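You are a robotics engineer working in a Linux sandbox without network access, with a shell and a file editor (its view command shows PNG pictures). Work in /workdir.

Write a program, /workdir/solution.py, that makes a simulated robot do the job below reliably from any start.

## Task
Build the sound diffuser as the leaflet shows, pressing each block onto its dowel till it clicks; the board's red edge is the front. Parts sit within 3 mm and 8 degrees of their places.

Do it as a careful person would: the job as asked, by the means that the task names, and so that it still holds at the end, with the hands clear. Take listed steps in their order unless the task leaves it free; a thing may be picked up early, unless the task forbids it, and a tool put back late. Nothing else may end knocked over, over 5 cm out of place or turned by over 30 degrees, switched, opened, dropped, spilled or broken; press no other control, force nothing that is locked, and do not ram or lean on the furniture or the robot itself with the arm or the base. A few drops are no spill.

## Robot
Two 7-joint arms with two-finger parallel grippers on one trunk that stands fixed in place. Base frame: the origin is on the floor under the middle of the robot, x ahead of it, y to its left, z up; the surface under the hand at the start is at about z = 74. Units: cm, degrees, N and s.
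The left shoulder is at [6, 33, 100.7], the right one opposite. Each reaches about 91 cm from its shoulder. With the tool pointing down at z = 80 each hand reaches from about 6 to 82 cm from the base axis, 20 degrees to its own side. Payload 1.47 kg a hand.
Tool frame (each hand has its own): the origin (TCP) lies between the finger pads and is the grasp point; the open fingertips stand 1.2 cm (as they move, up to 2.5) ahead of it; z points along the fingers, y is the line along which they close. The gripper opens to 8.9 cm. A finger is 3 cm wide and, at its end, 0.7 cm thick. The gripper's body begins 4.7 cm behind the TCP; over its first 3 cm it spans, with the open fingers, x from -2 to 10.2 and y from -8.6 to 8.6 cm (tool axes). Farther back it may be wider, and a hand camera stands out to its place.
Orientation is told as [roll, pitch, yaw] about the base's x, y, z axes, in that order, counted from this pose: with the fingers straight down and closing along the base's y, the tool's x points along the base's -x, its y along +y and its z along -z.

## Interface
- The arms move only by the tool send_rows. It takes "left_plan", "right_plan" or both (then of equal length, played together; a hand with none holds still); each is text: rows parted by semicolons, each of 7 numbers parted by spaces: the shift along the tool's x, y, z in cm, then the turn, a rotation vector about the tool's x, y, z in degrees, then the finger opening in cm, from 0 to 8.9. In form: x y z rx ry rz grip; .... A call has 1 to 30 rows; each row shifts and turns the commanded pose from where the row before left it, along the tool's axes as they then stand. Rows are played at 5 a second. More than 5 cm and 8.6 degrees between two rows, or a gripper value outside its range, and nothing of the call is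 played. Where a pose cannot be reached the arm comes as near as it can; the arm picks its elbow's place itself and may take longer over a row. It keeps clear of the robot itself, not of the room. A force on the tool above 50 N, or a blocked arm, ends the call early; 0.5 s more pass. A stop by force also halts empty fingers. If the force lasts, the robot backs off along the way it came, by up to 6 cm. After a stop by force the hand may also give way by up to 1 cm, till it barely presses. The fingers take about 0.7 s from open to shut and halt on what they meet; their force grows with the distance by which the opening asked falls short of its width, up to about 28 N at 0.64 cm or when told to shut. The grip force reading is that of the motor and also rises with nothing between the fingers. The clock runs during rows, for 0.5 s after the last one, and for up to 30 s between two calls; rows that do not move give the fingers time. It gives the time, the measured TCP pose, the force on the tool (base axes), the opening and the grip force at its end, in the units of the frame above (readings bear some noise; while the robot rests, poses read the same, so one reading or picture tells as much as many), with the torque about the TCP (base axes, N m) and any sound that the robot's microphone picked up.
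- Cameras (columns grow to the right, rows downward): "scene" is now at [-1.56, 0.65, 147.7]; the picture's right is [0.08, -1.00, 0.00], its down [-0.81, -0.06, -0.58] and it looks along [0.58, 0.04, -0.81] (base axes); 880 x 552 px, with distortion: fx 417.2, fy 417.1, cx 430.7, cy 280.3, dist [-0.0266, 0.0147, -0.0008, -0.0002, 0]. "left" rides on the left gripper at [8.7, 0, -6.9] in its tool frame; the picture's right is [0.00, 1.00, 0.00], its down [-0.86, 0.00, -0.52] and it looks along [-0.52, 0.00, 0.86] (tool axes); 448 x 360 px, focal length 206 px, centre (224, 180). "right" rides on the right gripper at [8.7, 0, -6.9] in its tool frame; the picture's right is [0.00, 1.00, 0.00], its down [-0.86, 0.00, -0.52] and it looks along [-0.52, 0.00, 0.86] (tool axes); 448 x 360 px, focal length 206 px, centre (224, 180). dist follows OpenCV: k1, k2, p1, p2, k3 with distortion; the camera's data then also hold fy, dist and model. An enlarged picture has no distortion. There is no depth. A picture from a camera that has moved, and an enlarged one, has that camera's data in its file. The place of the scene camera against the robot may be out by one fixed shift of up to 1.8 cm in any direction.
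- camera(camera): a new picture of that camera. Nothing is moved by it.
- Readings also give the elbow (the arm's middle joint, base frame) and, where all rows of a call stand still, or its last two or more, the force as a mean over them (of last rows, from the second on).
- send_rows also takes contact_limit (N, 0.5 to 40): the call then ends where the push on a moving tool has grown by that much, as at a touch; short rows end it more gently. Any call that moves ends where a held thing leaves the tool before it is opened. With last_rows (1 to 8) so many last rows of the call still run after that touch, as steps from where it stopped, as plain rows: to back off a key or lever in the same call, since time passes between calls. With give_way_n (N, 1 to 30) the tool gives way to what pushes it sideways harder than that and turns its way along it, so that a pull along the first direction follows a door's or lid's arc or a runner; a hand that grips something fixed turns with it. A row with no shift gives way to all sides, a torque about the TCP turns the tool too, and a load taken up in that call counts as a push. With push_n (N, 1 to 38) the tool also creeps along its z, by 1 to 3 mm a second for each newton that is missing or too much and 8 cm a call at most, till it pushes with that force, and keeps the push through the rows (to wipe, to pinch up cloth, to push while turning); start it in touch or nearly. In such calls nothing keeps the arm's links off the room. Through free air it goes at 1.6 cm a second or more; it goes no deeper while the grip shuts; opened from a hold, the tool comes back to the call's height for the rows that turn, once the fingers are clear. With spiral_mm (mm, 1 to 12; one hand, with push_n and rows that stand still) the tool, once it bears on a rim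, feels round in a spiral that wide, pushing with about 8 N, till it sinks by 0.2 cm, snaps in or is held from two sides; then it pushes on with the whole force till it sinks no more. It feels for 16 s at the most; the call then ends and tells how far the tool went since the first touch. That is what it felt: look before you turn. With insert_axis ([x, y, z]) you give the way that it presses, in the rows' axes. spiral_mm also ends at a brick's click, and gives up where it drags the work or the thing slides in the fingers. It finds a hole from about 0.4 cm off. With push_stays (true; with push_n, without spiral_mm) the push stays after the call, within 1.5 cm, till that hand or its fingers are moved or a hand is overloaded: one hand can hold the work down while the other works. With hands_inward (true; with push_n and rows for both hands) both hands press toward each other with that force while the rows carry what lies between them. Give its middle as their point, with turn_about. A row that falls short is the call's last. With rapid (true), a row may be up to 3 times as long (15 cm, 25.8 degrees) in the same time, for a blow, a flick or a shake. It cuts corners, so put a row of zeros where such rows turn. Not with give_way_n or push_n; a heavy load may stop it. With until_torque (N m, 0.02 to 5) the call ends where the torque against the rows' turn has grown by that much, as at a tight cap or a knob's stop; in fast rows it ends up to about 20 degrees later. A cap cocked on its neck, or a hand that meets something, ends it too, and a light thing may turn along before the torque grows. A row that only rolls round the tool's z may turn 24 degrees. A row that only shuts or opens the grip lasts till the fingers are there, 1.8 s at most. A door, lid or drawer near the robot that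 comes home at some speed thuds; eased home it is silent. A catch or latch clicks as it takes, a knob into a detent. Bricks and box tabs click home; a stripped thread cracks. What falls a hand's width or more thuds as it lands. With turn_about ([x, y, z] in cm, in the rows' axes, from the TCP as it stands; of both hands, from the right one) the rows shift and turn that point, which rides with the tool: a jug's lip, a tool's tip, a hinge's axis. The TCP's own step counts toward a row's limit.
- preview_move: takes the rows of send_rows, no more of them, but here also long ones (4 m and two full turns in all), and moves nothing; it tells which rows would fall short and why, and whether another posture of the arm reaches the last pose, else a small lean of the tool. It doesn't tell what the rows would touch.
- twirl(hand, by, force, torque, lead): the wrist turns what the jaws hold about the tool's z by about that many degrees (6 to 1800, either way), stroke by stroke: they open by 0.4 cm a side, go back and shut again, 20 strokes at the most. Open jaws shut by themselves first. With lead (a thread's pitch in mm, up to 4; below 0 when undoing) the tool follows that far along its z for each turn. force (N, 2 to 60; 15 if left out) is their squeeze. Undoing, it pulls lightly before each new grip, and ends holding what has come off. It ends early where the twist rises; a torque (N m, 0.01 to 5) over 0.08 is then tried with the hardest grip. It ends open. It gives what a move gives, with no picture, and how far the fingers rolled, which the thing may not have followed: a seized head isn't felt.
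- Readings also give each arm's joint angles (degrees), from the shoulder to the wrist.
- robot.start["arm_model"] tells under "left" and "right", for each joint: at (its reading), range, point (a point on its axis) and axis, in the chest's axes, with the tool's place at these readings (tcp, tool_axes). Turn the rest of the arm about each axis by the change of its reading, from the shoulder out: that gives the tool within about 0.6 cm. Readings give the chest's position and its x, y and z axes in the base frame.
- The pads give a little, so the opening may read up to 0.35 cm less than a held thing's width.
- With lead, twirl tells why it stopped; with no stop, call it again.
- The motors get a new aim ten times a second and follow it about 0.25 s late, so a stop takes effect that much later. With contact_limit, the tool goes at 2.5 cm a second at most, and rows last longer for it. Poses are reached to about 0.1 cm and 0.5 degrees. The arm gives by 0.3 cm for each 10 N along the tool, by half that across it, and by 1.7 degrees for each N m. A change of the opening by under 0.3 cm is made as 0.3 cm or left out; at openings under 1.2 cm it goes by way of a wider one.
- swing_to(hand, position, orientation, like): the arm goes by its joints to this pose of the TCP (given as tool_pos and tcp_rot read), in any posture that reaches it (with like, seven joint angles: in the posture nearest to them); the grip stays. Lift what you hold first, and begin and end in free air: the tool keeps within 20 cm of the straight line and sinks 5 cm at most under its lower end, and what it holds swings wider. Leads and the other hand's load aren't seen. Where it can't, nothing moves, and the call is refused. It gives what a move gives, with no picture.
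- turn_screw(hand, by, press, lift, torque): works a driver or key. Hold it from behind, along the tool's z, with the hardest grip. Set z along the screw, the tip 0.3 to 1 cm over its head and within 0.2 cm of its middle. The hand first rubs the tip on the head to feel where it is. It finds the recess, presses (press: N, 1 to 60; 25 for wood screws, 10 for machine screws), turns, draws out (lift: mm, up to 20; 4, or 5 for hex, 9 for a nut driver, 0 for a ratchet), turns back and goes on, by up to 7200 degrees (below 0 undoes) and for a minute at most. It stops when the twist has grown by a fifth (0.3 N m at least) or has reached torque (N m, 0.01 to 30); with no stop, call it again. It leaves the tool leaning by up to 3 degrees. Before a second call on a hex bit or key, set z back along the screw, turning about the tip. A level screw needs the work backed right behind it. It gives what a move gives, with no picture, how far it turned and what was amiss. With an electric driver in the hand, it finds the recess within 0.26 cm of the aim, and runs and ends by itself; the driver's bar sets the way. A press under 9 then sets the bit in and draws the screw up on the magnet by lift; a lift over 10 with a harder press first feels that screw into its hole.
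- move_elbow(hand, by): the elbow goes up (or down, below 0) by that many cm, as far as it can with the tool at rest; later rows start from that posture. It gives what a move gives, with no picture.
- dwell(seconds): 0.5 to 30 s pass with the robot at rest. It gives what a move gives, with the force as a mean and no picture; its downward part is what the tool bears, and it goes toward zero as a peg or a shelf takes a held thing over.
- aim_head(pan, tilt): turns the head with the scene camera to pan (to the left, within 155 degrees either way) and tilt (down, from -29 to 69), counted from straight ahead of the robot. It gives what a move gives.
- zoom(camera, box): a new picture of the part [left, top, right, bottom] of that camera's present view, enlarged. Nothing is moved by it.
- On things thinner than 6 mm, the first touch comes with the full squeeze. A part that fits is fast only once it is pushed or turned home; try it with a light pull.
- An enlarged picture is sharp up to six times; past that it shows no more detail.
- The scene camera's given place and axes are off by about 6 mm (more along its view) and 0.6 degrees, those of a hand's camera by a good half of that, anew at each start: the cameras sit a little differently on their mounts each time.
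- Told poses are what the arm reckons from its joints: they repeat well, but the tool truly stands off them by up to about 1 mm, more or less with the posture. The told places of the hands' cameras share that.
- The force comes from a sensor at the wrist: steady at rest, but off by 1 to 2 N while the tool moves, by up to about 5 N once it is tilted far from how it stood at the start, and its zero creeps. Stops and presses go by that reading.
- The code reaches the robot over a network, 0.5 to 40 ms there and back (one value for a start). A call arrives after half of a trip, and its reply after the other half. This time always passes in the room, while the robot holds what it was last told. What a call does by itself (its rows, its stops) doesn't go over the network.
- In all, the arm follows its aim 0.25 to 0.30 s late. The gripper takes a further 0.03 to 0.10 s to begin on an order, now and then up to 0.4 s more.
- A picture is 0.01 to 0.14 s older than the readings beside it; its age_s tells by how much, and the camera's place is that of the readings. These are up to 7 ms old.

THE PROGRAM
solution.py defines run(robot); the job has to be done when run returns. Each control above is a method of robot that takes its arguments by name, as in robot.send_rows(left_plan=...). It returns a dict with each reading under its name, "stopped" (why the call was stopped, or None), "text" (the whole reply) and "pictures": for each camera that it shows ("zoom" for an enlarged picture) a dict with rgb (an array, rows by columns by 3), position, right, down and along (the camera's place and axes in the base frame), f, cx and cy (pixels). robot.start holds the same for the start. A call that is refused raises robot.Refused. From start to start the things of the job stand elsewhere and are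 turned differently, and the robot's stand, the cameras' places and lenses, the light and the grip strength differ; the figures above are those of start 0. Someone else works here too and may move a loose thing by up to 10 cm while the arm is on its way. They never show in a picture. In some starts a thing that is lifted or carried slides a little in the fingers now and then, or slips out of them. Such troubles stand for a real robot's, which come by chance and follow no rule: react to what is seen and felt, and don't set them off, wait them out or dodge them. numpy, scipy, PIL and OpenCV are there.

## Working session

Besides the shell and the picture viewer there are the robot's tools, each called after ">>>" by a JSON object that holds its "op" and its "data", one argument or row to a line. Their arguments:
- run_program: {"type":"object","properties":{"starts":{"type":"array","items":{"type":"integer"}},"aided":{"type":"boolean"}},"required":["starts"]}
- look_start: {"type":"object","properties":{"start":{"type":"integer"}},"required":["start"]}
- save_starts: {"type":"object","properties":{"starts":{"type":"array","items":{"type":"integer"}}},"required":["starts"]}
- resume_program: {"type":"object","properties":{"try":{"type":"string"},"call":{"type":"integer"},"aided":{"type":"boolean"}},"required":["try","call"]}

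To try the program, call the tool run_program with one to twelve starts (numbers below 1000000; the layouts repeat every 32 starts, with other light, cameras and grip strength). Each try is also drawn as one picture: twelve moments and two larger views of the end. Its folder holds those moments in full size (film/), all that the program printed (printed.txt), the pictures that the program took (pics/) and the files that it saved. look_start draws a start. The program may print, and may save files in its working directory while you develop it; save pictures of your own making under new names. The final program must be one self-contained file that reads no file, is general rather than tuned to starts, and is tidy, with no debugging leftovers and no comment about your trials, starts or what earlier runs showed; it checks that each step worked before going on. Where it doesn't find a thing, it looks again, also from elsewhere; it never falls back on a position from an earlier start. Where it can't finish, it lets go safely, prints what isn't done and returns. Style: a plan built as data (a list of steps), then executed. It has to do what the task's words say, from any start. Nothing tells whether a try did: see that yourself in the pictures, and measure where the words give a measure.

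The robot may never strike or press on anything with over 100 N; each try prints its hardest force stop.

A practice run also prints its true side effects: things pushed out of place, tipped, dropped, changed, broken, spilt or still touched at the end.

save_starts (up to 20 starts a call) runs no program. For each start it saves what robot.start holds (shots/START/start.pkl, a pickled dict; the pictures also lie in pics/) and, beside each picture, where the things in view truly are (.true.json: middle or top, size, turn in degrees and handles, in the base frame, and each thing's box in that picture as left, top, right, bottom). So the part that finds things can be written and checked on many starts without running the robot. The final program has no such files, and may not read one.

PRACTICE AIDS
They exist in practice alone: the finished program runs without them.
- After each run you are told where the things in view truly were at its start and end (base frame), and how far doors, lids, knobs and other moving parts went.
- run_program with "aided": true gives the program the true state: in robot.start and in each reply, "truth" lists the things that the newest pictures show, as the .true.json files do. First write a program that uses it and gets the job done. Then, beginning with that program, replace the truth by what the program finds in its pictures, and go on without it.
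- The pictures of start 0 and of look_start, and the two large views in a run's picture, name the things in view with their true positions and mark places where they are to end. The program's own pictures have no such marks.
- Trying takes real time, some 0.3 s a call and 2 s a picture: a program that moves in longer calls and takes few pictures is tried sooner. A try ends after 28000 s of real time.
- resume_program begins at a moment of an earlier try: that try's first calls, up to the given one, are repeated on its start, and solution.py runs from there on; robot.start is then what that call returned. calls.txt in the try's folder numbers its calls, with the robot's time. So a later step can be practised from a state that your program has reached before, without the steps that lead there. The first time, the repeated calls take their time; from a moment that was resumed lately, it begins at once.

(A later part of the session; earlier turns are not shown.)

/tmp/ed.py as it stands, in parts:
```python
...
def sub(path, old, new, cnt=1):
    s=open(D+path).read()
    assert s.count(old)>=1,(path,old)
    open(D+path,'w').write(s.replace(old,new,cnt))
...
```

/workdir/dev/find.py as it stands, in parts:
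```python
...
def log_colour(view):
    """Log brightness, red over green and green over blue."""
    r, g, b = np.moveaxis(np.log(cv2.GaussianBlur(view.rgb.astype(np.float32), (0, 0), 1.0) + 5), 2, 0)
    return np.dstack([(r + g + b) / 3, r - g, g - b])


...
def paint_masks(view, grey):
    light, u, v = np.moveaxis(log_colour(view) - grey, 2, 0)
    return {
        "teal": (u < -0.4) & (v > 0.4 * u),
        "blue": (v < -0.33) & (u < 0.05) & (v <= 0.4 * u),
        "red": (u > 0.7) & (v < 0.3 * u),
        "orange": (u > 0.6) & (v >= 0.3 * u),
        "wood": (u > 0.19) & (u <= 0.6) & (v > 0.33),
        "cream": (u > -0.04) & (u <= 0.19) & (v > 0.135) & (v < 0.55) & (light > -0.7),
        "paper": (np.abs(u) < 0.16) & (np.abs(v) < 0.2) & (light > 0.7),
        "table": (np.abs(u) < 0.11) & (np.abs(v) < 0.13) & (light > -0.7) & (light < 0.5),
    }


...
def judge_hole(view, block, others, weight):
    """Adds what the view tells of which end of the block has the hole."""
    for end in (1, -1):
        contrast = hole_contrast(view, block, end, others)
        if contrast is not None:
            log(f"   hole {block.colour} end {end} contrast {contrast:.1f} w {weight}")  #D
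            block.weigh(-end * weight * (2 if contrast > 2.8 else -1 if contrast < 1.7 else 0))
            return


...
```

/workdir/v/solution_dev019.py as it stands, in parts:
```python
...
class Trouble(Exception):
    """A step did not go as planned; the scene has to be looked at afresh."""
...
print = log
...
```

```bash
cd /workdir; cat dev/scene.py dev/kit.py dev/head.py; cat dev/ed.py dev/build.py dev/x2.py
```

```text
# ---------------------------------------------------------------- what is known of the scene

HEAD_AIMS = ((0, 44), (15, 54), (-15, 54), (0, 54))
TABLE_HALVES = [Box.between((27, low, TABLE), (90, high, TABLE + 4)) for low, high in ((-8, 68), (-68, 8))]


def levelled(pose):
    return frame((*pose[:2, 3], TABLE), turn(0, 0, heading(pose[:3, 0])))


class Scene:
    """The board, the blocks and whatever else is on the table, as last seen."""

    def __init__(self, robot):
        self.robot = robot
        self.head = Camera(robot, "scene")
        self.arms = [Arm(robot, side) for side in ("left", "right")]
        self.chance = np.random.default_rng(0)
        self.board, self.leaflet, self.top = None, None, None
        self.pattern, self.placed, self.blocks = {}, {}, []
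        self.views, self.mistaken = [], []
        self.fixtures = self.clutter = np.zeros(GRID_SHAPE, np.float32)

    def board_boxes(self):
        return [] if self.board is None else moved([PLATE] + RIM + seated_boxes(self.placed), self.board)

    def loose_boxes(self, without=None):
        return [box for block in self.blocks if block is not without for box in block.boxes()]

    def boxes(self, without=None):
        return self.board_boxes() + self.loose_boxes(without) + [self.leaflet] * bool(self.leaflet)

    def terrain(self, without=None, caution=1.0, more=()):
        """With less caution, unknown things count as lower."""
        dowels = [] if self.board is None else moved(DOWELS, self.board)
        return Terrain(np.maximum(self.fixtures, caution * self.clutter),
                       self.board_boxes() + dowels + self.loose_boxes(without) + list(more), self.top)

    def wanted(self, colour):
        """How many blocks of the colour are still to be placed."""
        return sum(self.pattern[cell] == colour for cell in self.pattern if cell not in self.placed)

    def missing(self, colour):
        return self.wanted(colour) - sum(block.colour == colour for block in self.blocks)

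    def nearest_arms(self, place):
        return sorted(self.arms, key=lambda arm: np.linalg.norm(arm.chain.shoulder - place))

    def sight(self, camera, view, colour):
        """The view, its pixels of the colour, and those of them that belong to nothing known."""
        alike = [box for block in self.blocks if block.colour == colour for box in block.boxes()]
        alike += moved(seated_boxes({cell: colour for cell in self.placed if self.placed[cell] == colour}), self.board)
        painted = paint_masks(view, camera.grey)[colour]
        return view, painted, opened(painted & ~silhouettes(view, alike + [self.leaflet] + view.blockers, 0.25), 3)

    def persist(self, look):
        """Takes a look; where it fails, turns the head and looks again."""
        for pan, tilt in HEAD_AIMS:
            try:
                return look()
            except Trouble:
                self.robot.aim_head(pan=pan, tilt=tilt)
        return look()

    def overview(self):
        view = self.head.whole()
        self.head.grey = table_colour(view)
        return view, paint_masks(view, self.head.grey)

    def find_board(self, known=None):
        """Finds the board with the head's camera, and from it how that camera sits.

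        known is the board's pose as the hands' cameras have measured it.
        """
        view, masks = self.overview()
        rough = spot_board(view, masks, self.placed)
        view = self.head.close_up(surroundings([PLATE.moved(rough)], 3))
        seen, share, _ = fit_board([view], rough, self.placed, (2, 2, 2, 1, 1, 4), (1.5, 1, 0.6, 0.4, 0.25, 0.15, 0.15), tries=12)
        if share < 0.5:
            raise Trouble("the board is not to be seen")
        true = levelled(seen if known is None else known)
        if apart(true, seen)[0] > 3.5 or apart(true, seen)[1] > 3:
            raise Trouble("the cameras do not agree on the board's place")
        self.head.fix = inverse(view.told) @ true @ inverse(seen) @ view.pose
        self.board = true
        log(f"board {true[:3, 3]} share {share:.2f} headfix {self.head.fix[:3, 3]} {apart(self.head.fix, frame())[1]:.2f}")  #D

    def read_leaflet(self):
        view, masks = self.overview()
        corners = find_leaflet(view, masks)
        if corners is not None:
            view = self.head.close_up(on_plane(view, corners + 0.25 * (corners - corners.mean(0)), TABLE))
            corners = find_leaflet(view, paint_masks(view, self.head.grey))
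        pattern = corners is not None and read_pattern(view, self.head.grey, corners)
        if not pattern:
            raise Trouble("the leaflet cannot be read")
        self.pattern, self.leaflet = pattern, leaflet_box(view, corners)
        log("pattern", " ".join("".join(pattern.get((i, j), ".")[0] for i in range(5)) for j in (3, 2, 1, 0)), self.leaflet.pose[:3, 3], self.leaflet.half * 2)  #D

    def survey(self):
        """Brings everything up to date with the head's camera."""
        whole, masks = self.overview()
        self.views = [self.head.close_up(half.corners()) for half in TABLE_HALVES]
        self.track_board(self.views, whole, masks)
        self.track_blocks(self.views)
        if self.top is None:
            self.top = table_top(whole, masks, self.boxes())
        self.fixtures = np.maximum(leaflet_heights(self.leaflet), keep_out_heights(self.top))
        self.clutter = clutter_heights(whole, masks, self.boxes(), self.top)
        log_scene(self)  #D

    def track_board(self, views, whole, masks):
        for search in (False, True):
            start = spot_board(whole, masks, self.placed) if search else self.board
            pose, share, _ = fit_board(views, start, self.placed, (1, 1, 0, 0, 0, 4), (1, 0.6, 0.35, 0.2),
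                                       self.loose_boxes(), 12 if search else 1)
            log(f"  track board share {share:.2f} moved {np.round(apart(pose, self.board), 2)}")  #D
            if share > (0.45 if search else 0.6):
                distance, angle = apart(pose, self.board)
                self.board = pose if distance > 0.6 or angle > 2 else self.board
                return
        raise Trouble("the board is not to be seen")

    def track_blocks(self, views):
        """Keeps the blocks that are still in place or out of sight, and adds those that are new."""
        masks = [paint_masks(view, self.head.grey) for view in views]
        kept, unseen = [], []
        for block in self.blocks:
            others = self.boxes(block)
            shown, painted, k = max((*paint_cover(view, masks[k], block, others), k) for k, view in enumerate(views))
            if shown < 0.3:
                unseen.append(block)
            elif painted > 0.7:
                pose, share, _ = fit_body([views[k]], block_shape(block.colour), block.pose, (0.6, 0.6, 0, 0, 0, 6),
                                          (0.8, 0.4, 0.25), others)
                block.pose = pose if share > 0.6 and shown > 0.6 else block.pose
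                kept.append(block)
        self.blocks = kept
        found = [pair for view, mask in zip(views, masks) for pair in spot_blocks(view, mask, self.boxes())]
        for _, block in sorted(found, key=lambda pair: -pair[0]):
            on_table = self.top is None or on_grid(self.top, block.centre) > -8
            trusted = all(np.linalg.norm(block.centre - place) > 1 for place in self.mistaken)
            if on_table and trusted and self.has_place_for(block):
                self.blocks.append(block)
        for block in unseen:
            if self.has_place_for(block):
                self.blocks.append(block)

    def distrust(self, block):
        """Forgets a block; what lies at its place has to be measured by a hand's camera."""
        self.blocks.remove(block)
        self.mistaken.append(block.centre)

    def has_place_for(self, block):
        return self.missing(block.colour) > 0 and all(box.distance(block.centre) > 1 for box in self.loose_boxes())

    def examine(self, camera, block, weight):
        """Takes a close look at how a block rests and where its hole is."""
        view, others = camera.close_up(surroundings(block.boxes(), 2)), self.boxes(block)
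        if not block.certainty and not block.failures:
            found = spot_blocks(view, paint_masks(view, camera.grey), others, [block.colour])
            near = [other for _, other in found if np.linalg.norm(other.centre - block.centre) < 2.5]
            block.pose = near[0].pose if near else block.pose
        judge_hole(view, block, others, weight)


# ---------------------------------------------------------------- the kit's parts

def block_shape(colour):
    return [Box(frame(), np.array([BLOCK_WIDTH, BLOCK_WIDTH, BLOCK_LENGTH[colour]]) / 2)]


def resting_pose(colour, xy, yaw, lying):
    """A block on the table; a lying one has its top end toward yaw."""
    if lying:
        return frame((*xy, TABLE + BLOCK_WIDTH / 2), turn(0, 0, yaw) @ turn(0, 90, 0))
    return frame((*xy, TABLE + BLOCK_LENGTH[colour] / 2), turn(0, 0, yaw))


@dataclass(eq=False)
class Block:
    colour: str
    pose: np.ndarray
    certainty: float = 0.0
    failures: int = 0
    examined: bool = False

    @property
    def length(self):
        return BLOCK_LENGTH[self.colour]

    @property
    def centre(self):
        return self.pose[:3, 3]

    @property
    def up(self):
        """That axis of the block which points most nearly upward."""
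        axis = self.pose[:3, np.abs(self.pose[2, :3]).argmax()]
        return axis * np.sign(axis[2])

    @property
    def perched(self):
        """Whether it rests or leans on something other than the table."""
        return self.up[2] < 0.99 or self.boxes()[0].corners()[:, 2].min() > TABLE + 0.8

    @property
    def upright(self):
        return self.pose[2, 2] > 0.97

    def boxes(self):
        return moved(block_shape(self.colour), self.pose)

    def settle(self):
        """Puts the pose exactly flat on the table."""
        self.pose = nudged(self.pose, np.array([0, 0, 0, *np.degrees(np.cross(self.up, UP))]))
        self.pose[2, 3] += TABLE - self.boxes()[0].corners()[:, 2].min()

    def weigh(self, evidence):
        """Adds evidence that the hole is where the pose says; turns the pose round if it is not."""
        self.certainty += evidence
        if self.certainty < 0:
            self.pose = self.pose @ frame(rotation=turn(180, 0, 0))
            self.certainty = -self.certainty


def rim_bars():
    a, b = BOARD_HALF
    c, d = a - RIM_WIDTH, b - RIM_WIDTH
    spans = [(-a, -b, a, -d), (-a, d, a, b), (-a, -d, -c, d), (c, -d, a, d)]
    return [Box.between((x0, y0, PLATE_TOP), (x1, y1, RIM_TOP)) for x0, y0, x1, y1 in spans]


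RIM = rim_bars()
PLATE = Box.between((-BOARD_HALF[0], -BOARD_HALF[1], 0), (*BOARD_HALF, PLATE_TOP))
CELLS = list(itertools.product(range(COLUMNS), range(ROWS)))


def cell_xy(cell):
    """Columns count from the left and rows from the front."""
    return PITCH * (np.array(cell) - ((COLUMNS - 1) / 2, (ROWS - 1) / 2))


def seat(cell, colour):
    return frame((*cell_xy(cell), PLATE_TOP + BLOCK_LENGTH[colour] / 2))


def seated_boxes(placed):
    return [box for cell, colour in placed.items() for box in moved(block_shape(colour), seat(cell, colour))]


DOWELS = [Box.between((*(cell_xy(c) - 0.4), PLATE_TOP), (*(cell_xy(c) + 0.4), DOWEL_TOP)) for c in CELLS]


"""Builds the sound diffuser: reads the leaflet, stands the blocks up and presses each onto its dowel.

Lengths are in cm and angles in degrees. Poses are 4x4 matrices in the base frame.
"""
import copy
import dataclasses
import functools
import itertools
from dataclasses import dataclass

import cv2
import numpy as np
from scipy.spatial.transform import Rotation

TABLE = 74.0
PIXEL_MIDDLE = 0.5

# The kit. A block's z runs from its hole to its top; the board's red edge lies on its -y side.
BLOCK_LENGTH = {"cream": 2.5, "orange": 5.0, "teal": 7.5, "blue": 10.0}
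BLOCK_WIDTH = 4.0
COLUMNS, ROWS, PITCH = 5, 4, 4.1
BOARD_HALF = (11.85, 9.8)
PLATE_TOP, RIM_TOP, RIM_WIDTH, DOWEL_TOP = 1.8, 2.4, 1.5, 3.0


class Trouble(Exception):
    """A step did not go as planned; the scene has to be looked at afresh."""


D='/workdir/dev/'
def sub(path, old, new, cnt=1):
    s=open(D+path).read()
    assert s.count(old)>=1,(path,old)
    open(D+path,'w').write(s.replace(old,new,cnt))
def between(path, a, b, new):
    """replace from the start of a up to (not including) b"""
    s=open(D+path).read()
    i=s.index(a); j=s.index(b,i+1) if b else len(s)
    open(D+path,'w').write(s[:i]+new+s[j:])
"""build.py [final] [limit=N] [state=path] [out=path] [exp=file]"""
import sys,base64,re
opt=dict(a.split('=') if '=' in a else (a,1) for a in sys.argv[1:])
parts=['head','geo','vis','kit','find','arm','room','plan','scene','act']
txt={p:open(f'/workdir/dev/{p}.py').read() for p in parts}
if 'final' in opt:
    s=''.join(txt.values())
    s='\n'.join(l for l in s.split('\n') if not l.endswith('#D')).replace('#F ','')
else:
    d=open('/workdir/dev/dbg.py').read().replace('LIMIT = 99','LIMIT = %s'%opt.get('limit',99))
    if 'state' in opt: d=d.replace('STATE = None','STATE = %r'%base64.b64encode(open(opt['state'],'rb').read()).decode())
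    s=txt['head']+d+''.join(txt[p] for p in parts[1:])
    if 'exp' in opt: s+='\n\n'+open(opt['exp']).read()
    s+='''

real_run = run


def run(robot):
    if STATE:
        globals()["preparation"] = lambda scene: []
        pics = {n: robot.camera(camera=n)["pictures"][n] for n in ("scene", "left", "right")}
        robot.start["pictures"] = pics
    try:
        real_run(Spy(robot))
    except Done:
        say("limit reached", DBG["t"], time.time() - DBG["t0"])
'''
open(opt.get('out','/workdir/solution.py'),'w').write(s)
compile(s,'solution.py','exec')
real_insert = insert
DROP = dict(rng=None, at=None)


def insert(scene, move):
    if DROP["rng"] is None:
        DROP["rng"] = rng = np.random.default_rng(int(scene.board[0, 3] * 10))
        DROP["at"] = {int(rng.integers(1, 7)), int(rng.integers(7, 13)), int(rng.integers(13, 19))}
    n, rng = len(scene.placed), DROP["rng"]
    if n in DROP["at"]:
        DROP["at"].remove(n)
        arm, terrain = move.arm, scene.terrain(caution=move.caution)
        pose = shifted(move.goal @ move.hold, np.array([*rng.uniform(-3, 3, 2), 0]))
        travel(arm, terrain, raised(above(arm, terrain, pose, 4), rng.uniform(0, 3)))
        log("INJECTED DROP", move.block.colour, n)
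        arm.set_grip(6.5)
        arm.set_grip(0)
        raise Trouble("injected drop")
    real_insert(scene, move)
```

```bash
cd /workdir; cat dev/arm.py; cat dev/dbg.py
```

```text
# ---------------------------------------------------------------- the arms

JOINT_GIVE = 1e-5 * np.array([0.85, 0.85, 1.2, 1.1, 1.8, 2.0, 1.5])  # rad for each N cm
TOOL_GIVE, TOOL_TWIST = np.array([0.016, 0.016, 0.03]), 0.0165  # cm for each N, degrees for each N cm
JOINT_LOW = np.array([-150, -100, -120, 38, -165, -80, -168])
JOINT_HIGH = np.array([150, 105, 120, 172, 165, 135, 168])
BELOW = unit(np.array([(0, 0, -1)] + [(np.cos(a), np.sin(a), z) for a in np.arange(6) * np.pi / 3 for z in (0, -1)]))


def fingertip(gap):
    """How far the fingertips stand ahead of the TCP."""
    return np.sqrt(5.9 ** 2 - (gap / 2 - 0.7) ** 2) - 3.36


def jaw_boxes(gap):
    """The four boxes of the fingers and the four of their links, in the tool's frame."""
    tip, side = fingertip(gap), gap / 2
    parts = [Box.between((-1.5, side, tip - 0.9), (1.5, side + 0.7, tip)),
             Box.between((-1.5, side, tip - 4.5), (1.5, side + 1.5, tip - 0.9)),
             Box(frame((0, side + 3.0, tip - 6.0), turn(-39, 0, 0)), np.array([0.9, 2.6, 0.6])),
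             Box.between((-0.9, 3.0, -10.0), (0.9, min(side + 5.2, 8.8), tip - 7.2))]
    return [box.moved(frame(rotation=turn(0, 0, angle))) for box in parts for angle in (0, 180)]


PALM = Box.between((-2.2, -5.1, -7.6), (2.2, 5.1, -4.6))
HOUSING = [PALM, Box.between((-5.4, -5.1, -15.5), (3.8, 5.1, -7.6)),
           Box(frame((9.3, 0, -7.9), turn(0, -31, 0)), np.array([1.4, 1.4, 1.3])),
           Box(frame((6.3, 0, -10.3), turn(0, -34, 0)), np.array([3.0, 1.0, 0.6]))]


@functools.lru_cache(maxsize=None)
def hand_points(gap):
    """Points on the fingers and on the rest of the hand, in the tool's frame."""
    jaws = jaw_boxes(gap)
    return skin(jaws[:4], 1.0), skin(jaws[4:] + HOUSING, 2.0)


class Chain:
    """An arm's kinematics, worked out for many postures at once."""

    def __init__(self, start, side):
        model = start["arm_model"][side]
        chest = frame(start["chest position"], np.array(start["chest axes"]).T)
        self.at = np.array(model["at"])
        self.points = apply(chest, model["point"])
        self.axes = unit(np.array(model["axis"]) @ chest[:3, :3].T)
        self.crosses = [np.cross(np.eye(3), axis) for axis in self.axes]
        self.tool = chest @ frame(model["tcp"], Rotation.from_matrix(np.array(model["tool_axes"]).T).as_matrix())
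        self.shoulder = self.points[0]

    def forward(self, joints):
        """The tool's poses, and a point and the axis of each joint."""
        angles = np.radians(joints - self.at)[:, :, None, None]
        rotation, shift = np.tile(np.eye(3), (len(joints), 1, 1)), np.zeros((len(joints), 3))
        points, axes = [], []
        for k, cross in enumerate(self.crosses):
            points.append(rotation @ self.points[k] + shift)
            axes.append(rotation @ self.axes[k])
            rotation = rotation @ (np.eye(3) + np.sin(angles[:, k]) * cross + (1 - np.cos(angles[:, k])) * (cross @ cross))
            shift = points[-1] - rotation @ self.points[k]
        poses = np.tile(np.eye(4), (len(joints), 1, 1))
        poses[:, :3, :3], poses[:, :3, 3] = rotation, shift
        return poses @ self.tool, np.stack(points, 1), np.stack(axes, 1)

    def first_guess(self, poses):
        way = poses[:, :3, 3] - 15 * poses[:, :3, 2] - self.shoulder
        joints = np.tile([0.0, 10, 0, 100, 0, 60, 0], (len(poses), 1))
        joints[:, 0] = np.degrees(np.arctan2(way[:, 1], way[:, 0])) * self.axes[0, 2]
        reached, _, axes = self.forward(joints)
        rest = reached[:, :3, :3].transpose(0, 2, 1) @ poses[:, :3, :3]
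        roll = np.arctan2(rest[:, 1, 0] - rest[:, 0, 1], rest[:, 0, 0] + rest[:, 1, 1])
        joints[:, 6] = np.degrees(roll) * (axes[:, 6] * reached[:, :3, 2]).sum(1)
        return joints

    def solve(self, poses, near=None):
        """Joint angles for the poses with the elbow up, and whether each pose is reached with joints to spare."""
        joints = self.first_guess(poses) if near is None else np.array(near, float)
        for remaining in range(30 if near is None else 14, 0, -1):
            reached, points, axes = self.forward(joints)
            twist = Rotation.from_matrix(poses[:, :3, :3] @ reached[:, :3, :3].transpose(0, 2, 1)).as_rotvec()
            miss = np.hstack([poses[:, :3, 3] - reached[:, :3, 3], 25 * twist])
            slopes = np.concatenate([np.cross(axes, reached[:, None, :3, 3] - points), 25 * axes], 2)
            wish = np.zeros_like(joints)
            wish[:, 2] = -0.3 * np.radians(joints[:, 2]) * (remaining > 8)
            rest = miss[..., None] - slopes.transpose(0, 2, 1) @ wish[..., None]
            pull = np.linalg.solve(slopes.transpose(0, 2, 1) @ slopes + 4 * np.eye(6), rest)
            step = np.degrees(wish + (slopes @ pull)[..., 0])
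            joints = joints + step * np.minimum(1, 25 / np.abs(step).max(1, keepdims=True).clip(1e-9))
            joints[:, 3] = joints[:, 3].clip(30, 178)
            joints[:, 6] = (joints[:, 6] + 180) % 360 - 180
        within = ((joints > JOINT_LOW) & (joints < JOINT_HIGH)).all(1)
        return joints, within & (np.linalg.norm(miss, axis=1) < 0.1)

    def link_points(self, joints):
        """Points on the underside of the forearm and the wrist."""
        poses, points, _ = self.forward(joints)
        elbow, wrist, tool, ahead = points[:, 3], points[:, 5], poses[:, :3, 3], poses[:, :3, 2]
        middles = [wrist + share * (elbow - wrist) for share in (0, 0.12, 0.25, 0.4, 0.6)]
        middles += [tool - back * ahead for back in (18, 22, 26)]
        return (np.stack(middles, 1)[:, :, None] + 5.0 * BELOW).reshape(len(joints), -1, 3)

    def give(self, joints, force, point):
        """The shift and turn by which the tool yields to a force at a point."""
        poses, points, axes = (part[0] for part in self.forward(joints[None]))
        tool, rotation = poses[:3, 3], poses[:3, :3]
        torque = np.cross(point - tool, force)
        slopes = np.hstack([np.cross(axes, tool - points), axes])
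        twist = slopes.T @ (JOINT_GIVE * (slopes @ np.concatenate([force, torque])))
        return np.concatenate([twist[:3] + rotation @ (TOOL_GIVE * (force @ rotation)),
                               np.degrees(twist[3:]) + TOOL_TWIST * torque])


def strain(joints):
    """How awkward postures are: a stretched elbow, a straight wrist, joints near their ends."""
    return (np.maximum(0, 62 - joints[:, 3]) / 20 + np.maximum(0, 15 - np.abs(joints[:, 5])) / 30
            + np.maximum(0, np.abs(joints[:, 6]) - 145) / 25 + np.maximum(0, joints[:, 3] - 155) / 15)


class Camera:
    """A camera, with the correction to its told pose."""

    def __init__(self, robot, name):
        self.robot, self.name = robot, name
        self.fix, self.grey = np.eye(4), None
        self.latest = View(robot.start["pictures"][name])

    def blockers(self):
        return []

    def outlook(self):
        """The geometry of the picture that the camera would take now."""
        self.latest.pose = self.latest.told @ self.fix
        return self.latest

    def whole(self):
        self.latest = View(self.robot.camera(camera=self.name)["pictures"][self.name], self.fix, self.blockers())
        return self.latest

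    def close_up(self, points):
        """An enlarged picture that just holds the points."""
        view = self.outlook()
        size = np.array([view.width, view.height])
        uv = np.clip(view.project(points), 0, size)
        span = size * np.clip((np.ptp(uv, axis=0) / size).max(), 1 / 6, 0.9)
        corner = np.clip((uv.min(0) + uv.max(0) - span) / 2, 0, size - span)
        reply = self.robot.zoom(camera=self.name, box=[int(v) for v in (*corner, *(corner + span))])
        return View(reply["pictures"]["zoom"], self.fix, self.blockers())


class Arm(Camera):
    """An arm with its gripper and its hand camera."""

    def __init__(self, robot, side):
        super().__init__(robot, side)
        self.chain = Chain(robot.start, side)
        self.clicks = 0
        self.held = None
        self.note(robot.start)
        self.aim, self.grip = self.pose, min(self.gap, 8.9)
        self.mount = inverse(self.pose) @ self.latest.told

    def note(self, reply):
        rotation = Rotation.from_euler("xyz", reply[self.name + "_tcp_rot"], degrees=True).as_matrix()
        self.pose = frame(reply[self.name + "_tool_pos"], rotation @ TOOL_DOWN)
        self.joints = np.array(reply[self.name + "_joint angles"])
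        self.force = np.array(reply[self.name + "_force"])
        self.torque = np.array(reply[self.name + "_ft_torque"])
        self.gap = reply[self.name + "_finger_gap"]
        self.stopped = reply["stopped"]
        self.clicks += any(line.startswith("heard") and ("snap" in line or "click" in line)
                           for line in reply["text"].splitlines())
        note_reply(self, reply)  #D

    def blockers(self):
        return moved([Box(box.pose, box.half + 0.12) for box in jaw_boxes(self.gap + 0.3) + [PALM]], self.pose)

    def outlook(self):
        self.latest.told = self.pose @ self.mount
        return super().outlook()

    def rest(self):
        self.note(self.robot.dwell(seconds=0.5))

    def glide(self, *goals, step=2.5, still=0, **options):
        """Moves in straight lines through the goals; tells whether it got there without a stop."""
        rows, at = [], self.aim
        for goal in goals:
            distance, angle = apart(at, goal)
            count = int(max(distance / step, angle / 6)) + 1
            twist = Rotation.from_matrix(at[:3, :3].T @ goal[:3, :3]).as_rotvec(degrees=True) / count
            shift = (goal[:3, 3] - at[:3, 3]) @ at[:3, :3] / count
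            rows += [(*(shift @ turn(*(twist * k))), *twist) for k in range(count)]
            at = goal
        rows += [(0,) * 6] * still
        for first in range(0, len(rows), 30):
            plan = ";".join(" ".join(f"{v:.4f}" for v in (*row, self.grip)) for row in rows[first:first + 30])
            self.note(self.robot.send_rows(**{self.name + "_plan": plan}, **options))
            if self.stopped:
                self.aim = self.pose
                return False
        self.aim = at
        return True

        self.grip = float(np.clip(opening, 0, 8.9))
        self.glide(still=1)

    def swing(self, goal, joints, halvings=3):
        """Moves by the joints; a swing that is refused is cut in two, and a short one is made by rows."""
        angles = Rotation.from_matrix(goal[:3, :3] @ TOOL_DOWN.T).as_euler("xyz", degrees=True)
        try:
            self.note(self.robot.swing_to(hand=self.name, position=goal[:3, 3].tolist(),
                                          orientation=angles.tolist(), like=joints.tolist()))
        except self.robot.Refused as refusal:  #D
            log(f"   refused {halvings} {refusal} from {self.joints} to {joints} {self.pose[:3, 3]} {goal[:3, 3]} turn {apart(self.pose, goal)[1]:.0f}")  #D
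        #F except self.robot.Refused:
            if halvings:
                middle = (self.joints + joints) / 2
                self.swing(self.chain.forward(middle[None])[0][0], middle, halvings - 1)
                self.swing(goal, joints, halvings - 1)
            else:
                self.glide(goal, contact_limit=10)
        distance, angle = apart(self.pose, goal)
        self.aim = goal
        if self.stopped or distance > 0.6 or angle > 3:
            self.aim = self.pose
            raise Trouble(f"the {self.name} arm did not arrive ({self.stopped})")


import base64, pickle, time, zlib
np.set_printoptions(precision=2, suppress=True, linewidth=170)
DBG = dict(t=0.0, calls=0, t0=time.time(), lines=[], pics=0)
LIMIT = 99
STATE = None


def log(*a):
    DBG["lines"].append("%6.1f #%d " % (DBG["t"], DBG["calls"]) + " ".join(str(x) for x in a))
    with open("log.txt", "a") as f:
        f.write(DBG["lines"][-1] + "\n")


say = print
print = log


def note_reply(arm, reply):
    DBG["t"] = reply["time"]
    extra = [l for l in reply["text"].splitlines() if l.startswith("heard") or "leave" in l or "left the" in l]
    if extra or (reply["stopped"] and "force on the tool changed" not in reply["stopped"]):
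        log("   !!", extra, reply["stopped"])


def tilt_of(p):
    return np.degrees(np.arccos(min(1, -p[2, 2]))) * np.sign(p[2, 0] + 1e-6)


def log_move(m):
    log("MOVE %s %s %s from %s to %s tilt %.0f/%.0f cost %.1f open %.1f cert %s" % (m.arm.name, m.block.colour, "insert" if m.cell else "stand" if m.goal[2, 2] > .9 else "lay",
        m.block.centre, m.goal[:3, 3], tilt_of(m.block.pose @ m.approach), tilt_of(m.goal @ m.hold), m.cost, m.opening, m.block.certainty))


def log_scene(s):
    log("  survey", {c[0]: sum(b.colour == c for b in s.blocks) for c in BLOCK_LENGTH}, "missing", [c for c in BLOCK_LENGTH if s.missing(c)])


class Done(BaseException):
    pass


def state_of(s):
    return dict(board=s.board, leaflet=(s.leaflet.pose, s.leaflet.half), pattern=s.pattern, placed=dict(s.placed), top=s.top.astype(np.float16),
                blocks=[(b.colour, b.pose, b.certainty, b.failures, b.examined) for b in s.blocks], calls=DBG["calls"],
                cams=[(c.fix, c.grey) for c in [s.head] + s.arms], clutter=s.clutter.astype(np.float16))


def checkpoint(s):
    log("checkpoint", len(s.placed))
    with open("ck%d.bin" % DBG["calls"], "wb") as f:
        f.write(zlib.compress(pickle.dumps(state_of(s))))
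    if len(s.placed) >= LIMIT:
        raise Done


class Spy:
    def __init__(self, robot):
        self.robot, self.start, self.Refused = robot, robot.start, robot.Refused

    def __getattr__(self, name):
        def call(**k):
            DBG["calls"] += 1
            r = getattr(self.robot, name)(**k)
            for n, p in (r.get("pictures") or {}).items():
                with open("cams.pkl", "ab") as f:
                    pickle.dump((DBG["calls"], n, k.get("camera"), {a: b for a, b in p.items() if a != "rgb"}, {a: b for a, b in r.items() if a not in ("pictures", "text")}), f)
            return r
        return call


def restore(s):
    if STATE:
        d = pickle.loads(zlib.decompress(base64.b64decode(STATE)))
        s.board, s.leaflet, s.pattern, s.placed, s.top = d["board"], Box(*d["leaflet"]), d["pattern"], d["placed"], d["top"].astype(np.float32)
        s.blocks = [Block(*b) for b in d["blocks"]]
        s.clutter = d["clutter"].astype(np.float32)
        s.fixtures = np.maximum(leaflet_heights(s.leaflet), keep_out_heights(s.top))
        for c, (fix, grey) in zip([s.head] + s.arms, d["cams"]):
            c.fix, c.grey = fix, grey
        DBG["calls"] = d["calls"]


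def dump(kind, *a):
    with open("dump.pkl", "ab") as f:
        pickle.dump((kind, DBG["calls"]) + a, f)


def log_error(e):
    DBG["troubles"] = DBG.get("troubles", 0) + 1
    if not isinstance(e, Trouble):
        import traceback
        log("BUG", traceback.format_exc())
        say("BUG", repr(e)[:200])


def finish(s):
    say("placed", len(s.placed), "troubles", DBG.get("troubles", 0), "sim %.0f real %.0f" % (DBG["t"], time.time() - DBG["t0"]))
```

```bash
cd /workdir; cat dev/plan.py
```

```text
# ---------------------------------------------------------------- choosing grasps, places and ways

HOVER, LEAD_IN = 7.0, 3.5
TABLE_MIDDLE = np.array([55.0, 0.0, TABLE])
QUARTERS = [frame(rotation=turn(0, 0, angle)) for angle in (0, 90, 180, 270)]
SEAT_TILTS = (0, 12, -12, 24, -24, 35, -35, 45, -45)
SEAT_DEPTHS = {2.9: 0.0, 2.0: 0.15, 1.5: 0.5}  # how deep the fingers take a block, and what that costs


@dataclass
class Move:
    """One block carried by one arm. hold and approach are poses of the tool in the block's frame."""
    arm: Arm
    block: Block
    hold: np.ndarray
    approach: np.ndarray
    width: float
    opening: float
    cost: float
    goal: np.ndarray = None
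    cell: tuple = None
    caution: float = 1.0

    def turns(self, lying):
        """The ways that the block can rest on the table with the hand on it and above the table."""
        turns = resting_turns(self.block.colour, lying)
        tools = turns @ self.hold
        lowest = spread_out(tools, hand_points(round(self.width, 1))[0])[..., 2].min(1)
        return turns[(tools[:, 2, 2] < -0.2) & (np.abs(tools[:, 2, 1]) < 0.4) & (lowest > TABLE + 0.3)]


@functools.lru_cache(maxsize=None)
def resting_turns(colour, lying):
    return np.array([resting_pose(colour, (0, 0), yaw, lying) @ quarter
                     for yaw in range(0, 360, 30) for quarter in QUARTERS[:4 if lying else 1]])


def pinch(top, width, tilt, depth, offset=0.0):
    """The tool closing along y on a body whose top is so high over its middle; tilt raises the camera."""
    rotation, slant = turn(0, tilt, 0) @ TOOL_DOWN, np.sin(np.radians(tilt))
    tip = np.array([offset - 1.4 * slant, 0, top - depth + 1.5 * abs(slant)])
    return frame(tip - fingertip(width) * rotation[:, 2], rotation)


def raised(poses, height):
    result = np.array(poses)
    result[..., 2, 3] += height
    return result


def appraise(arm, terrain, poses, gap, hover=HOVER):
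    """What it costs to bring the hand down to each pose; infinite where it cannot be done."""
    cost = np.full(len(poses), np.inf)
    fingers, housing = hand_points(round(gap, 1))
    left = np.flatnonzero(np.linalg.norm(poses[:, :3, 3] - arm.chain.shoulder, axis=1) < 92)
    finger_room = terrain.room(spread_out(poses[left], fingers))
    housing_room = terrain.room(spread_out(raised(poses[left], -0.6), housing))
    free = (finger_room > 0) & (housing_room >= 0.5)
    if free.any():
        left = left[free]
        joints, low = arm.chain.solve(poses[left])
        above, high = arm.chain.solve(raised(poses[left], hover), joints)
        clear = terrain.overlap(raised_points(arm.chain.link_points(joints), -1.0), MARGINS[-1]) <= 0
        price = 0.2 / finger_room[free] + 0.7 / housing_room[free] + np.maximum(strain(joints), strain(above))
        cost[left] = np.where(low & high & clear & (np.abs(joints - above).max(1) < 60), price, np.inf)
    return cost


def raised_points(points, height):
    return points + np.multiply.outer(height, UP)[..., None, :]


def upright_frames(block):
    """The block's four frames that have z up, each with its half sizes along x, y and z."""
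    half, z = block_shape(block.colour)[0].half, np.round(block.up @ block.pose[:3, :3])
    x = np.roll(np.abs(z), 1)
    frames = [frame(rotation=np.stack([x, np.cross(z, x), z], 1)) @ quarter for quarter in QUARTERS]
    return [(local, half @ np.abs(local[:3, :3])) for local in frames]


def grasp_offsets(half, tilt, anywhere):
    """Places along a block for the fingers; a short one also has the place where they just keep within its end."""
    if anywhere:
        return np.linspace(-1, 1, 2 * round(half / 1.5) + 1) * (half - 0.6)
    if half > 3:
        return 0, -0.45 * (half - 2), 0.45 * (half - 2)
    within = 1.4 * abs(np.sin(np.radians(tilt))) + 1.5 * np.cos(np.radians(tilt)) + 0.6 - half
    return {0, np.sign(tilt) * max(within, 0)}


def carrying_grasps(block, leans):
    """Ways to take a block off its rest, as (hold, approach, width, spare opening, cost)."""
    grasps = []
    for local, (long, wide, high) in upright_frames(block):
        if wide > 3.8:
            continue
        deepest = min(2 * high - 0.8, 3.2)
        depths = {deepest, min(deepest, 2.1), 1.3} if block.perched else {deepest}
        slants = [(tilt, offset) for tilt in range(-60, 61, 15) for offset in grasp_offsets(long, tilt, block.perched)]
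        for (tilt, offset), lean, spare, depth in itertools.product(slants, leans, (1.7, 1.0), depths):
            tool = pinch(high, 2 * wide, tilt, depth - abs(lean) / 22, offset)
            if Box(frame(), np.array([long, wide, high])).distance(apply(tool, hand_points(4.0)[1])).min() < 0.5:
                continue
            cost = (abs(tilt) / 120 + abs(offset) / 5 + abs(lean) / 8 + (1.7 - spare) + 0.5 * (deepest - depth)
                    + 0.45 * abs(2 * wide - BLOCK_WIDTH))
            grasps.append((local @ tool, local @ frame(rotation=turn(lean, 0, 0)) @ tool, 2 * wide,
                           spare + abs(lean) / 20, cost))
    return grasps


class Planner:
    """Chooses the next move of a block, given the scene as it is known."""

    def __init__(self, scene, caution):
        self.scene, self.caution = scene, caution
        self.terrains = {}

    def terrain(self, without=None):
        if without not in self.terrains:
            self.terrains[without] = self.scene.terrain(without, self.caution)
        return self.terrains[without]

    def doubt(self, block, count):
        """After failures, chance leads to other ways than the one that failed."""
        return self.scene.chance.random(count) * min(block.failures, 3) * 0.6

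    def seatings(self, colour, cell):
        """The best pose of the tool that seats a block, with its cost, for each arm, tilt and depth."""
        place, length = self.scene.board @ seat(cell, colour), BLOCK_LENGTH[colour]
        kinds = [(tilt, depth) for tilt in SEAT_TILTS for depth in SEAT_DEPTHS if depth < length - 0.7]
        poses = np.array([place @ quarter @ pinch(length / 2, BLOCK_WIDTH, *kind) for kind in kinds for quarter in QUARTERS])
        found = {}
        for arm in self.scene.arms:
            costs = appraise(arm, self.terrain(), poses, BLOCK_WIDTH + 1, length + 1.5).reshape(-1, 4)
            for (tilt, depth), cost, choice in zip(kinds, costs, poses.reshape(-1, 4, 4, 4)):
                if cost.min() < np.inf:
                    found[arm, tilt, depth] = (cost.min() + abs(tilt) / 30 + SEAT_DEPTHS[depth], choice[cost.argmin()])
        limit = min((cost for cost, _ in found.values()), default=0) + 1.0 / self.caution
        return {kind: found[kind] for kind in found if found[kind][0] < limit}

    def insertion(self, block, cell, seatings, terrain):
        """The best way to take an upright block straight to its dowel, or None."""
        moves = []
        for arm, spare in itertools.product(self.scene.arms, (1.7, 1.0)):
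            options = [(quarter @ pinch(block.length / 2, BLOCK_WIDTH, tilt, depth), *seatings[arm, tilt, depth])
                       for user, tilt, depth in seatings if user is arm for quarter in QUARTERS]
            if options:
                holds = np.array([hold for hold, _, _ in options])
                costs = appraise(arm, terrain, block.pose @ holds, BLOCK_WIDTH + spare) + self.doubt(block, len(holds))
                moves += [Move(arm, block, hold, hold, BLOCK_WIDTH, BLOCK_WIDTH + spare, cost + price + 1.7 - spare,
                               tool @ inverse(hold), cell, self.caution)
                          for cost, (hold, price, tool) in zip(costs, options) if cost < np.inf]
        return min(moves, key=lambda move: move.cost, default=None)

    def pickups(self, block, leans=(0,)):
        """The ways to take a block that can be done, the best first."""
        grasps, moves = carrying_grasps(block, leans), []
        for opening in sorted({min(width + spare, 8.9) for _, _, width, spare, _ in grasps}):
            alike = [grasp for grasp in grasps if min(grasp[2] + grasp[3], 8.9) == opening]
            poses = block.pose @ np.array([approach for _, approach, *_ in alike])
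            for arm in self.scene.arms:
                costs = appraise(arm, self.terrain(block), poses, opening) + self.doubt(block, len(poses))
                if block.perched:
                    costs += appraise(arm, self.terrain(block), frame(LEAD_IN * block.up) @ poses, opening)
                moves += [Move(arm, block, hold, approach, width, opening, cost + price)
                          for cost, (hold, approach, width, _, price) in zip(costs, alike) if cost < np.inf]
        return sorted(moves, key=lambda move: move.cost)

    def spots(self, move, takers, avoid):
        """Free places on the table, each with a cost, that the arm and one of the takers reach."""
        terrain = self.terrain(move.block)
        xy = GRID_XY[::6, ::6].reshape(-1, 2)
        free = on_grid(depth_inside(terrain.heights == 0), xy)
        reach = np.linalg.norm(xy - move.arm.chain.shoulder[:2], axis=1)
        handy = np.min([np.abs(np.linalg.norm(xy - arm.chain.shoulder[:2], axis=1) - 52) for arm in takers], 0)
        cost = (0.2 * np.maximum(11 - free, 0) + 0.015 * np.linalg.norm(xy - move.block.centre[:2], axis=1)
                + 0.1 * np.maximum(handy - 8, 0) + 0.1 * np.maximum(np.abs(reach - 55) - 12, 0))
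        good = (free > 4.8) & (on_grid(self.scene.top, xy) > 6) & (handy < 17) & (reach > 34) & (reach < 80)
        for place in avoid:
            good &= np.linalg.norm(xy - place[:2], axis=1) > 14
        chosen = []
        for k in np.flatnonzero(good)[np.argsort(cost[good])]:
            if len(chosen) < 20 and all(np.linalg.norm(xy[k] - other) > 4 for other, _ in chosen):
                chosen.append((xy[k], cost[k]))
        return chosen

    def rests(self, move, lying, takers, avoid):
        """The move with goals on the table: the best one for each way that the block may be turned."""
        colour, turns, spots = move.block.colour, move.turns(lying), self.spots(move, takers, avoid)
        if not spots or not len(turns):
            return []
        goals = np.concatenate([frame((*xy, 0)) @ turns for xy, _ in spots])
        tools, terrain = goals @ move.hold, self.terrain(move.block)
        costs = appraise(move.arm, terrain, tools, min(move.width + 1.5, 8.9)) + 2 * (1 + tools[:, 2, 2])
        costs += np.repeat([cost for _, cost in spots], len(turns)) + self.doubt(move.block, len(costs))
        costs[terrain.overlap(spread_out(raised(goals, 0.4), skin(block_shape(colour), 2.0)), 1.0) > 0] = np.inf
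        best = costs.reshape(len(spots), -1).argmin(0) * len(turns) + np.arange(len(turns))
        return [dataclasses.replace(move, goal=goals[k], cell=None, cost=move.cost + costs[k], caution=self.caution)
                for k in best if costs[k] < np.inf]

    def relocations(self, block, lying, takers=None, avoid=(), leans=(0,)):
        """Moves that leave the block standing or lying at a handy place, the best first."""
        moves, tried, fruitful = [], [], 0
        for pickup in self.pickups(block, leans):
            if fruitful == 4 or len(tried) == 16:
                break
            novel = not any(pickup.arm is arm and np.allclose(pickup.hold, hold) for arm, hold in tried)
            if novel and len(pickup.turns(lying)):
                tried.append((pickup.arm, pickup.hold))
                found = self.rests(pickup, lying, takers or [pickup.arm], avoid)
                moves += found
                fruitful += bool(found)
        return sorted(moves, key=lambda move: move.cost)

    def staging(self, block, cell, seatings):
        """The best way to stand a block where it can be taken to its dowel, or None."""
        takers = list(dict.fromkeys(arm for arm, _, _ in seatings))
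        return with_sequel(self.relocations(block, False, takers),
                           lambda later: self.insertion(later, cell, seatings, self.terrain(block)))

    def fetching(self, block, avoid=()):
        """A move that stands the block at a free and handy place, or lays it so that it can be stood; or None."""
        def standing(later):
            self.terrains[later] = self.terrain(block)
            return next(iter(self.relocations(later, False)), None)

        move = next(iter(self.relocations(block, False, avoid=avoid)), None)
        for leans in ((0,), (12, -12, 22, -22)):
            move = move or with_sequel(self.relocations(block, True, avoid=avoid, leans=leans), standing)
        return move

    def next_move(self, colour, cell):
        """The next move toward filling the cell, or None. Perched blocks are brought to the table first."""
        for block in self.scene.blocks:
            if block.perched:
                return self.fetching(block)
        seatings = self.seatings(colour, cell)
        blocks = sorted((block for block in self.scene.blocks if block.colour == colour),
                        key=lambda block: (block.failures, block.centre[0]))
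        if not seatings:
            return None
        direct = [self.insertion(block, cell, seatings, self.terrain(block)) for block in blocks if block.upright]
        if any(direct):
            return min(filter(None, direct), key=lambda move: move.cost + move.block.failures)
        stagings = (self.staging(block, cell, seatings) for block in blocks)
        fetchings = (self.fetching(block) for block in blocks if not block.upright)
        return next(filter(None, itertools.chain(stagings, fetchings)), None)

    def clearing(self, colour, cell):
        """A move that takes another block away from those of this colour or from the cell, or None."""
        places = [block.centre for block in self.scene.blocks if block.colour == colour]
        places = places if self.seatings(colour, cell) else [(self.scene.board @ seat(cell, colour))[:3, 3]]
        near = [(min(np.linalg.norm(block.centre - place) for place in places), block) for block in self.scene.blocks]
        blocks = [block for distance, block in sorted(near, key=lambda pair: pair[0]) if 0 < distance < 20]
        return next(filter(None, (self.fetching(block, places) for block in blocks)), None)


def with_sequel(moves, sequel):
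    """Of the first few moves after which the work can go on, the cheapest with its sequel; or None."""
    rated = []
    for move in moves[:24]:
        following = len(rated) < 4 and sequel(Block(move.block.colour, move.goal))
        if following:
            rated.append((move.cost + following.cost, move))
    return min(rated, key=lambda pair: pair[0])[1] if rated else None


def viewpoints(arm, terrain, target, distance):
    """Poses of the tool from which its camera looks at the target, the easiest first."""
    outward = heading(target - arm.chain.shoulder)
    sight = arm.mount[:3, :3] @ unit(np.array([0, -0.2, 1]))
    poses = []
    for tilt, spin in itertools.product((-15, 0, 15, 30, 45), range(0, 360, 30)):
        rotation = turn(0, 0, outward) @ turn(0, -tilt, 0) @ turn(0, 0, spin) @ TOOL_DOWN
        poses.append(frame(target - rotation @ (arm.mount[:3, 3] + distance * sight), rotation))
    poses = np.array([pose for pose in poses if (pose[:3, :3] @ sight)[2] < -0.6])
    costs = appraise(arm, terrain, raised(poses, -3.0), arm.grip, 4.0)
    return [poses[k] for k in np.argsort(costs) if costs[k] < 2.5]


def far_apart(poses, count, distance):
    """The first of the poses, and those that lie farthest from the ones chosen before."""
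    chosen = poses[:1]
    while len(chosen) < min(count, len(poses)):
        chosen.append(max(poses, key=lambda pose: min(distance(pose, other) for other in chosen)))
    return chosen


def outer_points(arm):
    """Points on the hand and on what it holds, in the tool's frame."""
    points = list(hand_points(round(arm.gap, 1)))
    if arm.held:
        points.append(apply(inverse(arm.held.hold), skin(block_shape(arm.held.block.colour), 1.5)))
    return np.vstack(points)


def above(arm, terrain, pose, least):
    """The pose raised by at least so much, and so far that the hand is well clear of everything."""
    needed = terrain.overlap(apply(pose, outer_points(arm)), MARGINS[-1])
    return raised(pose, max(least, needed))


def route(arm, terrain, goal):
    """Postures by which the arm swings to the goal clear of everything, or None. A load stays over the table."""
    chain, points = arm.chain, outer_points(arm)

    def ladder(pose, joints):
        inward = (chain.shoulder - pose[:3, 3]) * (1, 1, 0)
        shifts = [height * (UP + 0.4 * unit(inward) * (np.linalg.norm(inward) > 60)) for height in (5, 11, 18, 26)]
        shifts += [12 * UP + length * unit((TABLE_MIDDLE - pose[:3, 3]) * (1, 1, 0)) for length in (10, 20)]
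        postures, reached = chain.solve(np.array([shifted(pose, by) for by in shifts]), [joints] * len(shifts))
        return [[]] + [[posture] for posture in postures[reached]]

    def price(postures):
        path = np.vstack([np.linspace(a, b, int(np.abs(b - a).max() / 1.5) + 2) for a, b in itertools.pairwise(postures)])
        poses = chain.forward(path)[0]
        from_ends = np.min([np.linalg.norm(poses[:, :2, 3] - poses[k, :2, 3], axis=1) for k in (0, -1)], 0)
        lowered = raised(poses, -np.minimum(0.3 * from_ends, 2.5))
        if max(terrain.overlap(parts, 1.0).max() for parts in (spread_out(lowered, points), chain.link_points(path))) > 0:
            return np.inf
        inside = on_grid(terrain.top, poses[:, :3, 3]) if arm.held else np.zeros(1)
        return max(0, min(inside[0], inside[-1], 7) - inside.min() - 1)

    best, found = np.inf, []
    for near in (None, [arm.joints]):
        (end,), (reached,) = chain.solve(goal[None], near)
        ups, downs = (ladder(arm.pose, arm.joints), ladder(goal, end)) if reached else ([], [])
        for i, j in sorted(itertools.product(range(len(ups)), range(len(downs))), key=sum):
            postures = [arm.joints, *ups[i], *downs[j], end]
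            cost = price(postures) + 0.3 * (i + j) if best > 0.3 * (i + j) else np.inf
            if cost < best:
                best, found = cost, postures
        if found:
            return [posture for a, b in itertools.pairwise(found) for posture in short_swings(chain, a, b)]
    return None


def short_swings(chain, start, end):
    """The swing cut into pieces that keep near their straight lines."""
    path = chain.forward(np.linspace(start, end, 9))[0][:, :3, 3]
    stray = np.linalg.norm(path - np.linspace(path[0], path[-1], 9), axis=1).max()
    if stray < 12 and path[:, 2].min() > path[[0, -1], 2].min() - 3 and np.abs(end - start).max() < 150:
        return [end]
    return short_swings(chain, start, (start + end) / 2) + short_swings(chain, (start + end) / 2, end)
```

```bash
cd /workdir; cat > /tmp/e.py <<'EOF'
exec(open('/workdir/dev/ed.py').read())
sub('find.py','''    light, u, v = np.moveaxis(log_colour(view) - grey, 2, 0)
    return {''','''    light, u, v = np.moveaxis(log_colour(view) - grey, 2, 0)
    orange = ((u > 0.6) & (v >= 0.3 * u)) | ((u > 0.45) & (v > 0.75))
    return {''')
sub('find.py','''"orange": (u > 0.6) & (v >= 0.3 * u),
        "wood": (u > 0.19) & (u <= 0.6) & (v > 0.33),''','''"orange": orange,
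        "wood": (u > 0.19) & (u <= 0.6) & (v > 0.33) & ~orange,''')
sub('find.py','(2 if contrast > 2.8 else -1 if contrast < 1.7 else 0)','(0.7 * min(contrast, 20) if contrast > 2.8 else -1 if contrast < 1.7 else 0)')
sub('arm.py','''raise Trouble(f"the {self.name} arm did not arrive ({self.stopped})")''','''raise Trouble(f"the {self.name} arm stopped {distance:.1f} cm and {angle:.0f} degrees short of its goal")''')
EOF
python /tmp/e.py; python dev/build.py exp=dev/x2.py; grep -h "hole .* contrast" runs/019*/*/log.txt 2>/dev/null | head -3; ls runs | tail -20
```

```text
017_start26
017_start29
017_start3
017_start31
017_start6
018_start3
019_start11
019_start20
019_start21
019_start3
019_start4
019_start5
019_start6
019_start7
020_start10
020_start12
020_start13
020_start14
020_start15
020_start9
```

```bash
cd /workdir; cat runs/01[5-9]*/log.txt runs/020*/log.txt | grep " hole .* contrast" | awk '{print $3,$4,$6,$8,$10}' | python -c "
import sys,collections,numpy as np
d=collections.defaultdict(list)
for l in sys.stdin:
    _,c,e,k,w=l.split()
    d[(w,e)].append(float(k))
for k in sorted(d):
    print(k,len(d[k]),np.histogram(d[k],[0,1.3,1.7,2.2,2.8,4,6,10,20,1000])[0])
"
```

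```text
('1', '-1') 175 [95  1  0  2  3  9 43 19  3]
('1', '1') 386 [312   2   0   1   3  10  39  17   2]
('3', '-1') 72 [28  2  5  5  1 10  9 10  2]
('3', '1') 737 [697  19   2   1   0   3  10   4   1]
```

```bash
cd /workdir; for f in runs/01[5-9]*/log.txt runs/020*/log.txt; do awk -v f=$f '/MOVE/{m=$0; n=NR} / hole .* end 1 contrast/{ if ($8>2.8 && $10==3) {print f, $0, (NR-n<8? "cert " substr(m,length(m)-5):"-")}}' $f; done
```

```text
runs/017_start1/log.txt  988.9 #827    hole blue end 1 contrast 6.5 w 3 cert rt 0.0
runs/017_start25/log.txt  305.8 #276    hole orange end 1 contrast 9.1 w 3 -
runs/017_start29/log.txt  324.3 #302    hole orange end 1 contrast 5.3 w 3 -
runs/017_start29/log.txt 1110.0 #901    hole blue end 1 contrast 4.5 w 3 cert rt 0.0
runs/017_start31/log.txt  790.4 #624    hole teal end 1 contrast 8.0 w 3 -
runs/017_start31/log.txt  794.1 #628    hole teal end 1 contrast 7.6 w 3 -
runs/019_start11/log.txt 2090.2 #1562    hole blue end 1 contrast 16.1 w 3 cert rt 3.0
runs/019_start21/log.txt 1100.4 #866    hole blue end 1 contrast 9.8 w 3 cert rt 3.0
runs/019_start4/log.txt  630.3 #510    hole orange end 1 contrast 9.4 w 3 -
runs/019_start4/log.txt 1577.7 #1223    hole blue end 1 contrast 11.8 w 3 cert rt 0.0
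runs/019_start5/log.txt 1464.4 #1149    hole blue end 1 contrast 6.6 w 3 cert rt 0.0
runs/020_start10/log.txt  487.1 #397    hole orange end 1 contrast 10.8 w 3 cert rt 0.0
runs/020_start10/log.txt  501.4 #406    hole orange end 1 contrast 4.4 w 3 cert rt 0.0
runs/020_start10/log.txt  777.7 #615    hole teal end 1 contrast 9.1 w 3 cert rt 0.0
runs/020_start12/log.txt 1556.5 #1202    hole blue end 1 contrast 14.2 w 3 cert rt 6.0
runs/020_start12/log.txt 1664.3 #1277    hole blue end 1 contrast 31.2 w 3 -
runs/020_start9/log.txt  919.3 #691    hole teal end 1 contrast 9.3 w 3 cert rt 0.0
runs/020_start9/log.txt 1440.4 #1066    hole blue end 1 contrast 7.9 w 3 -
```

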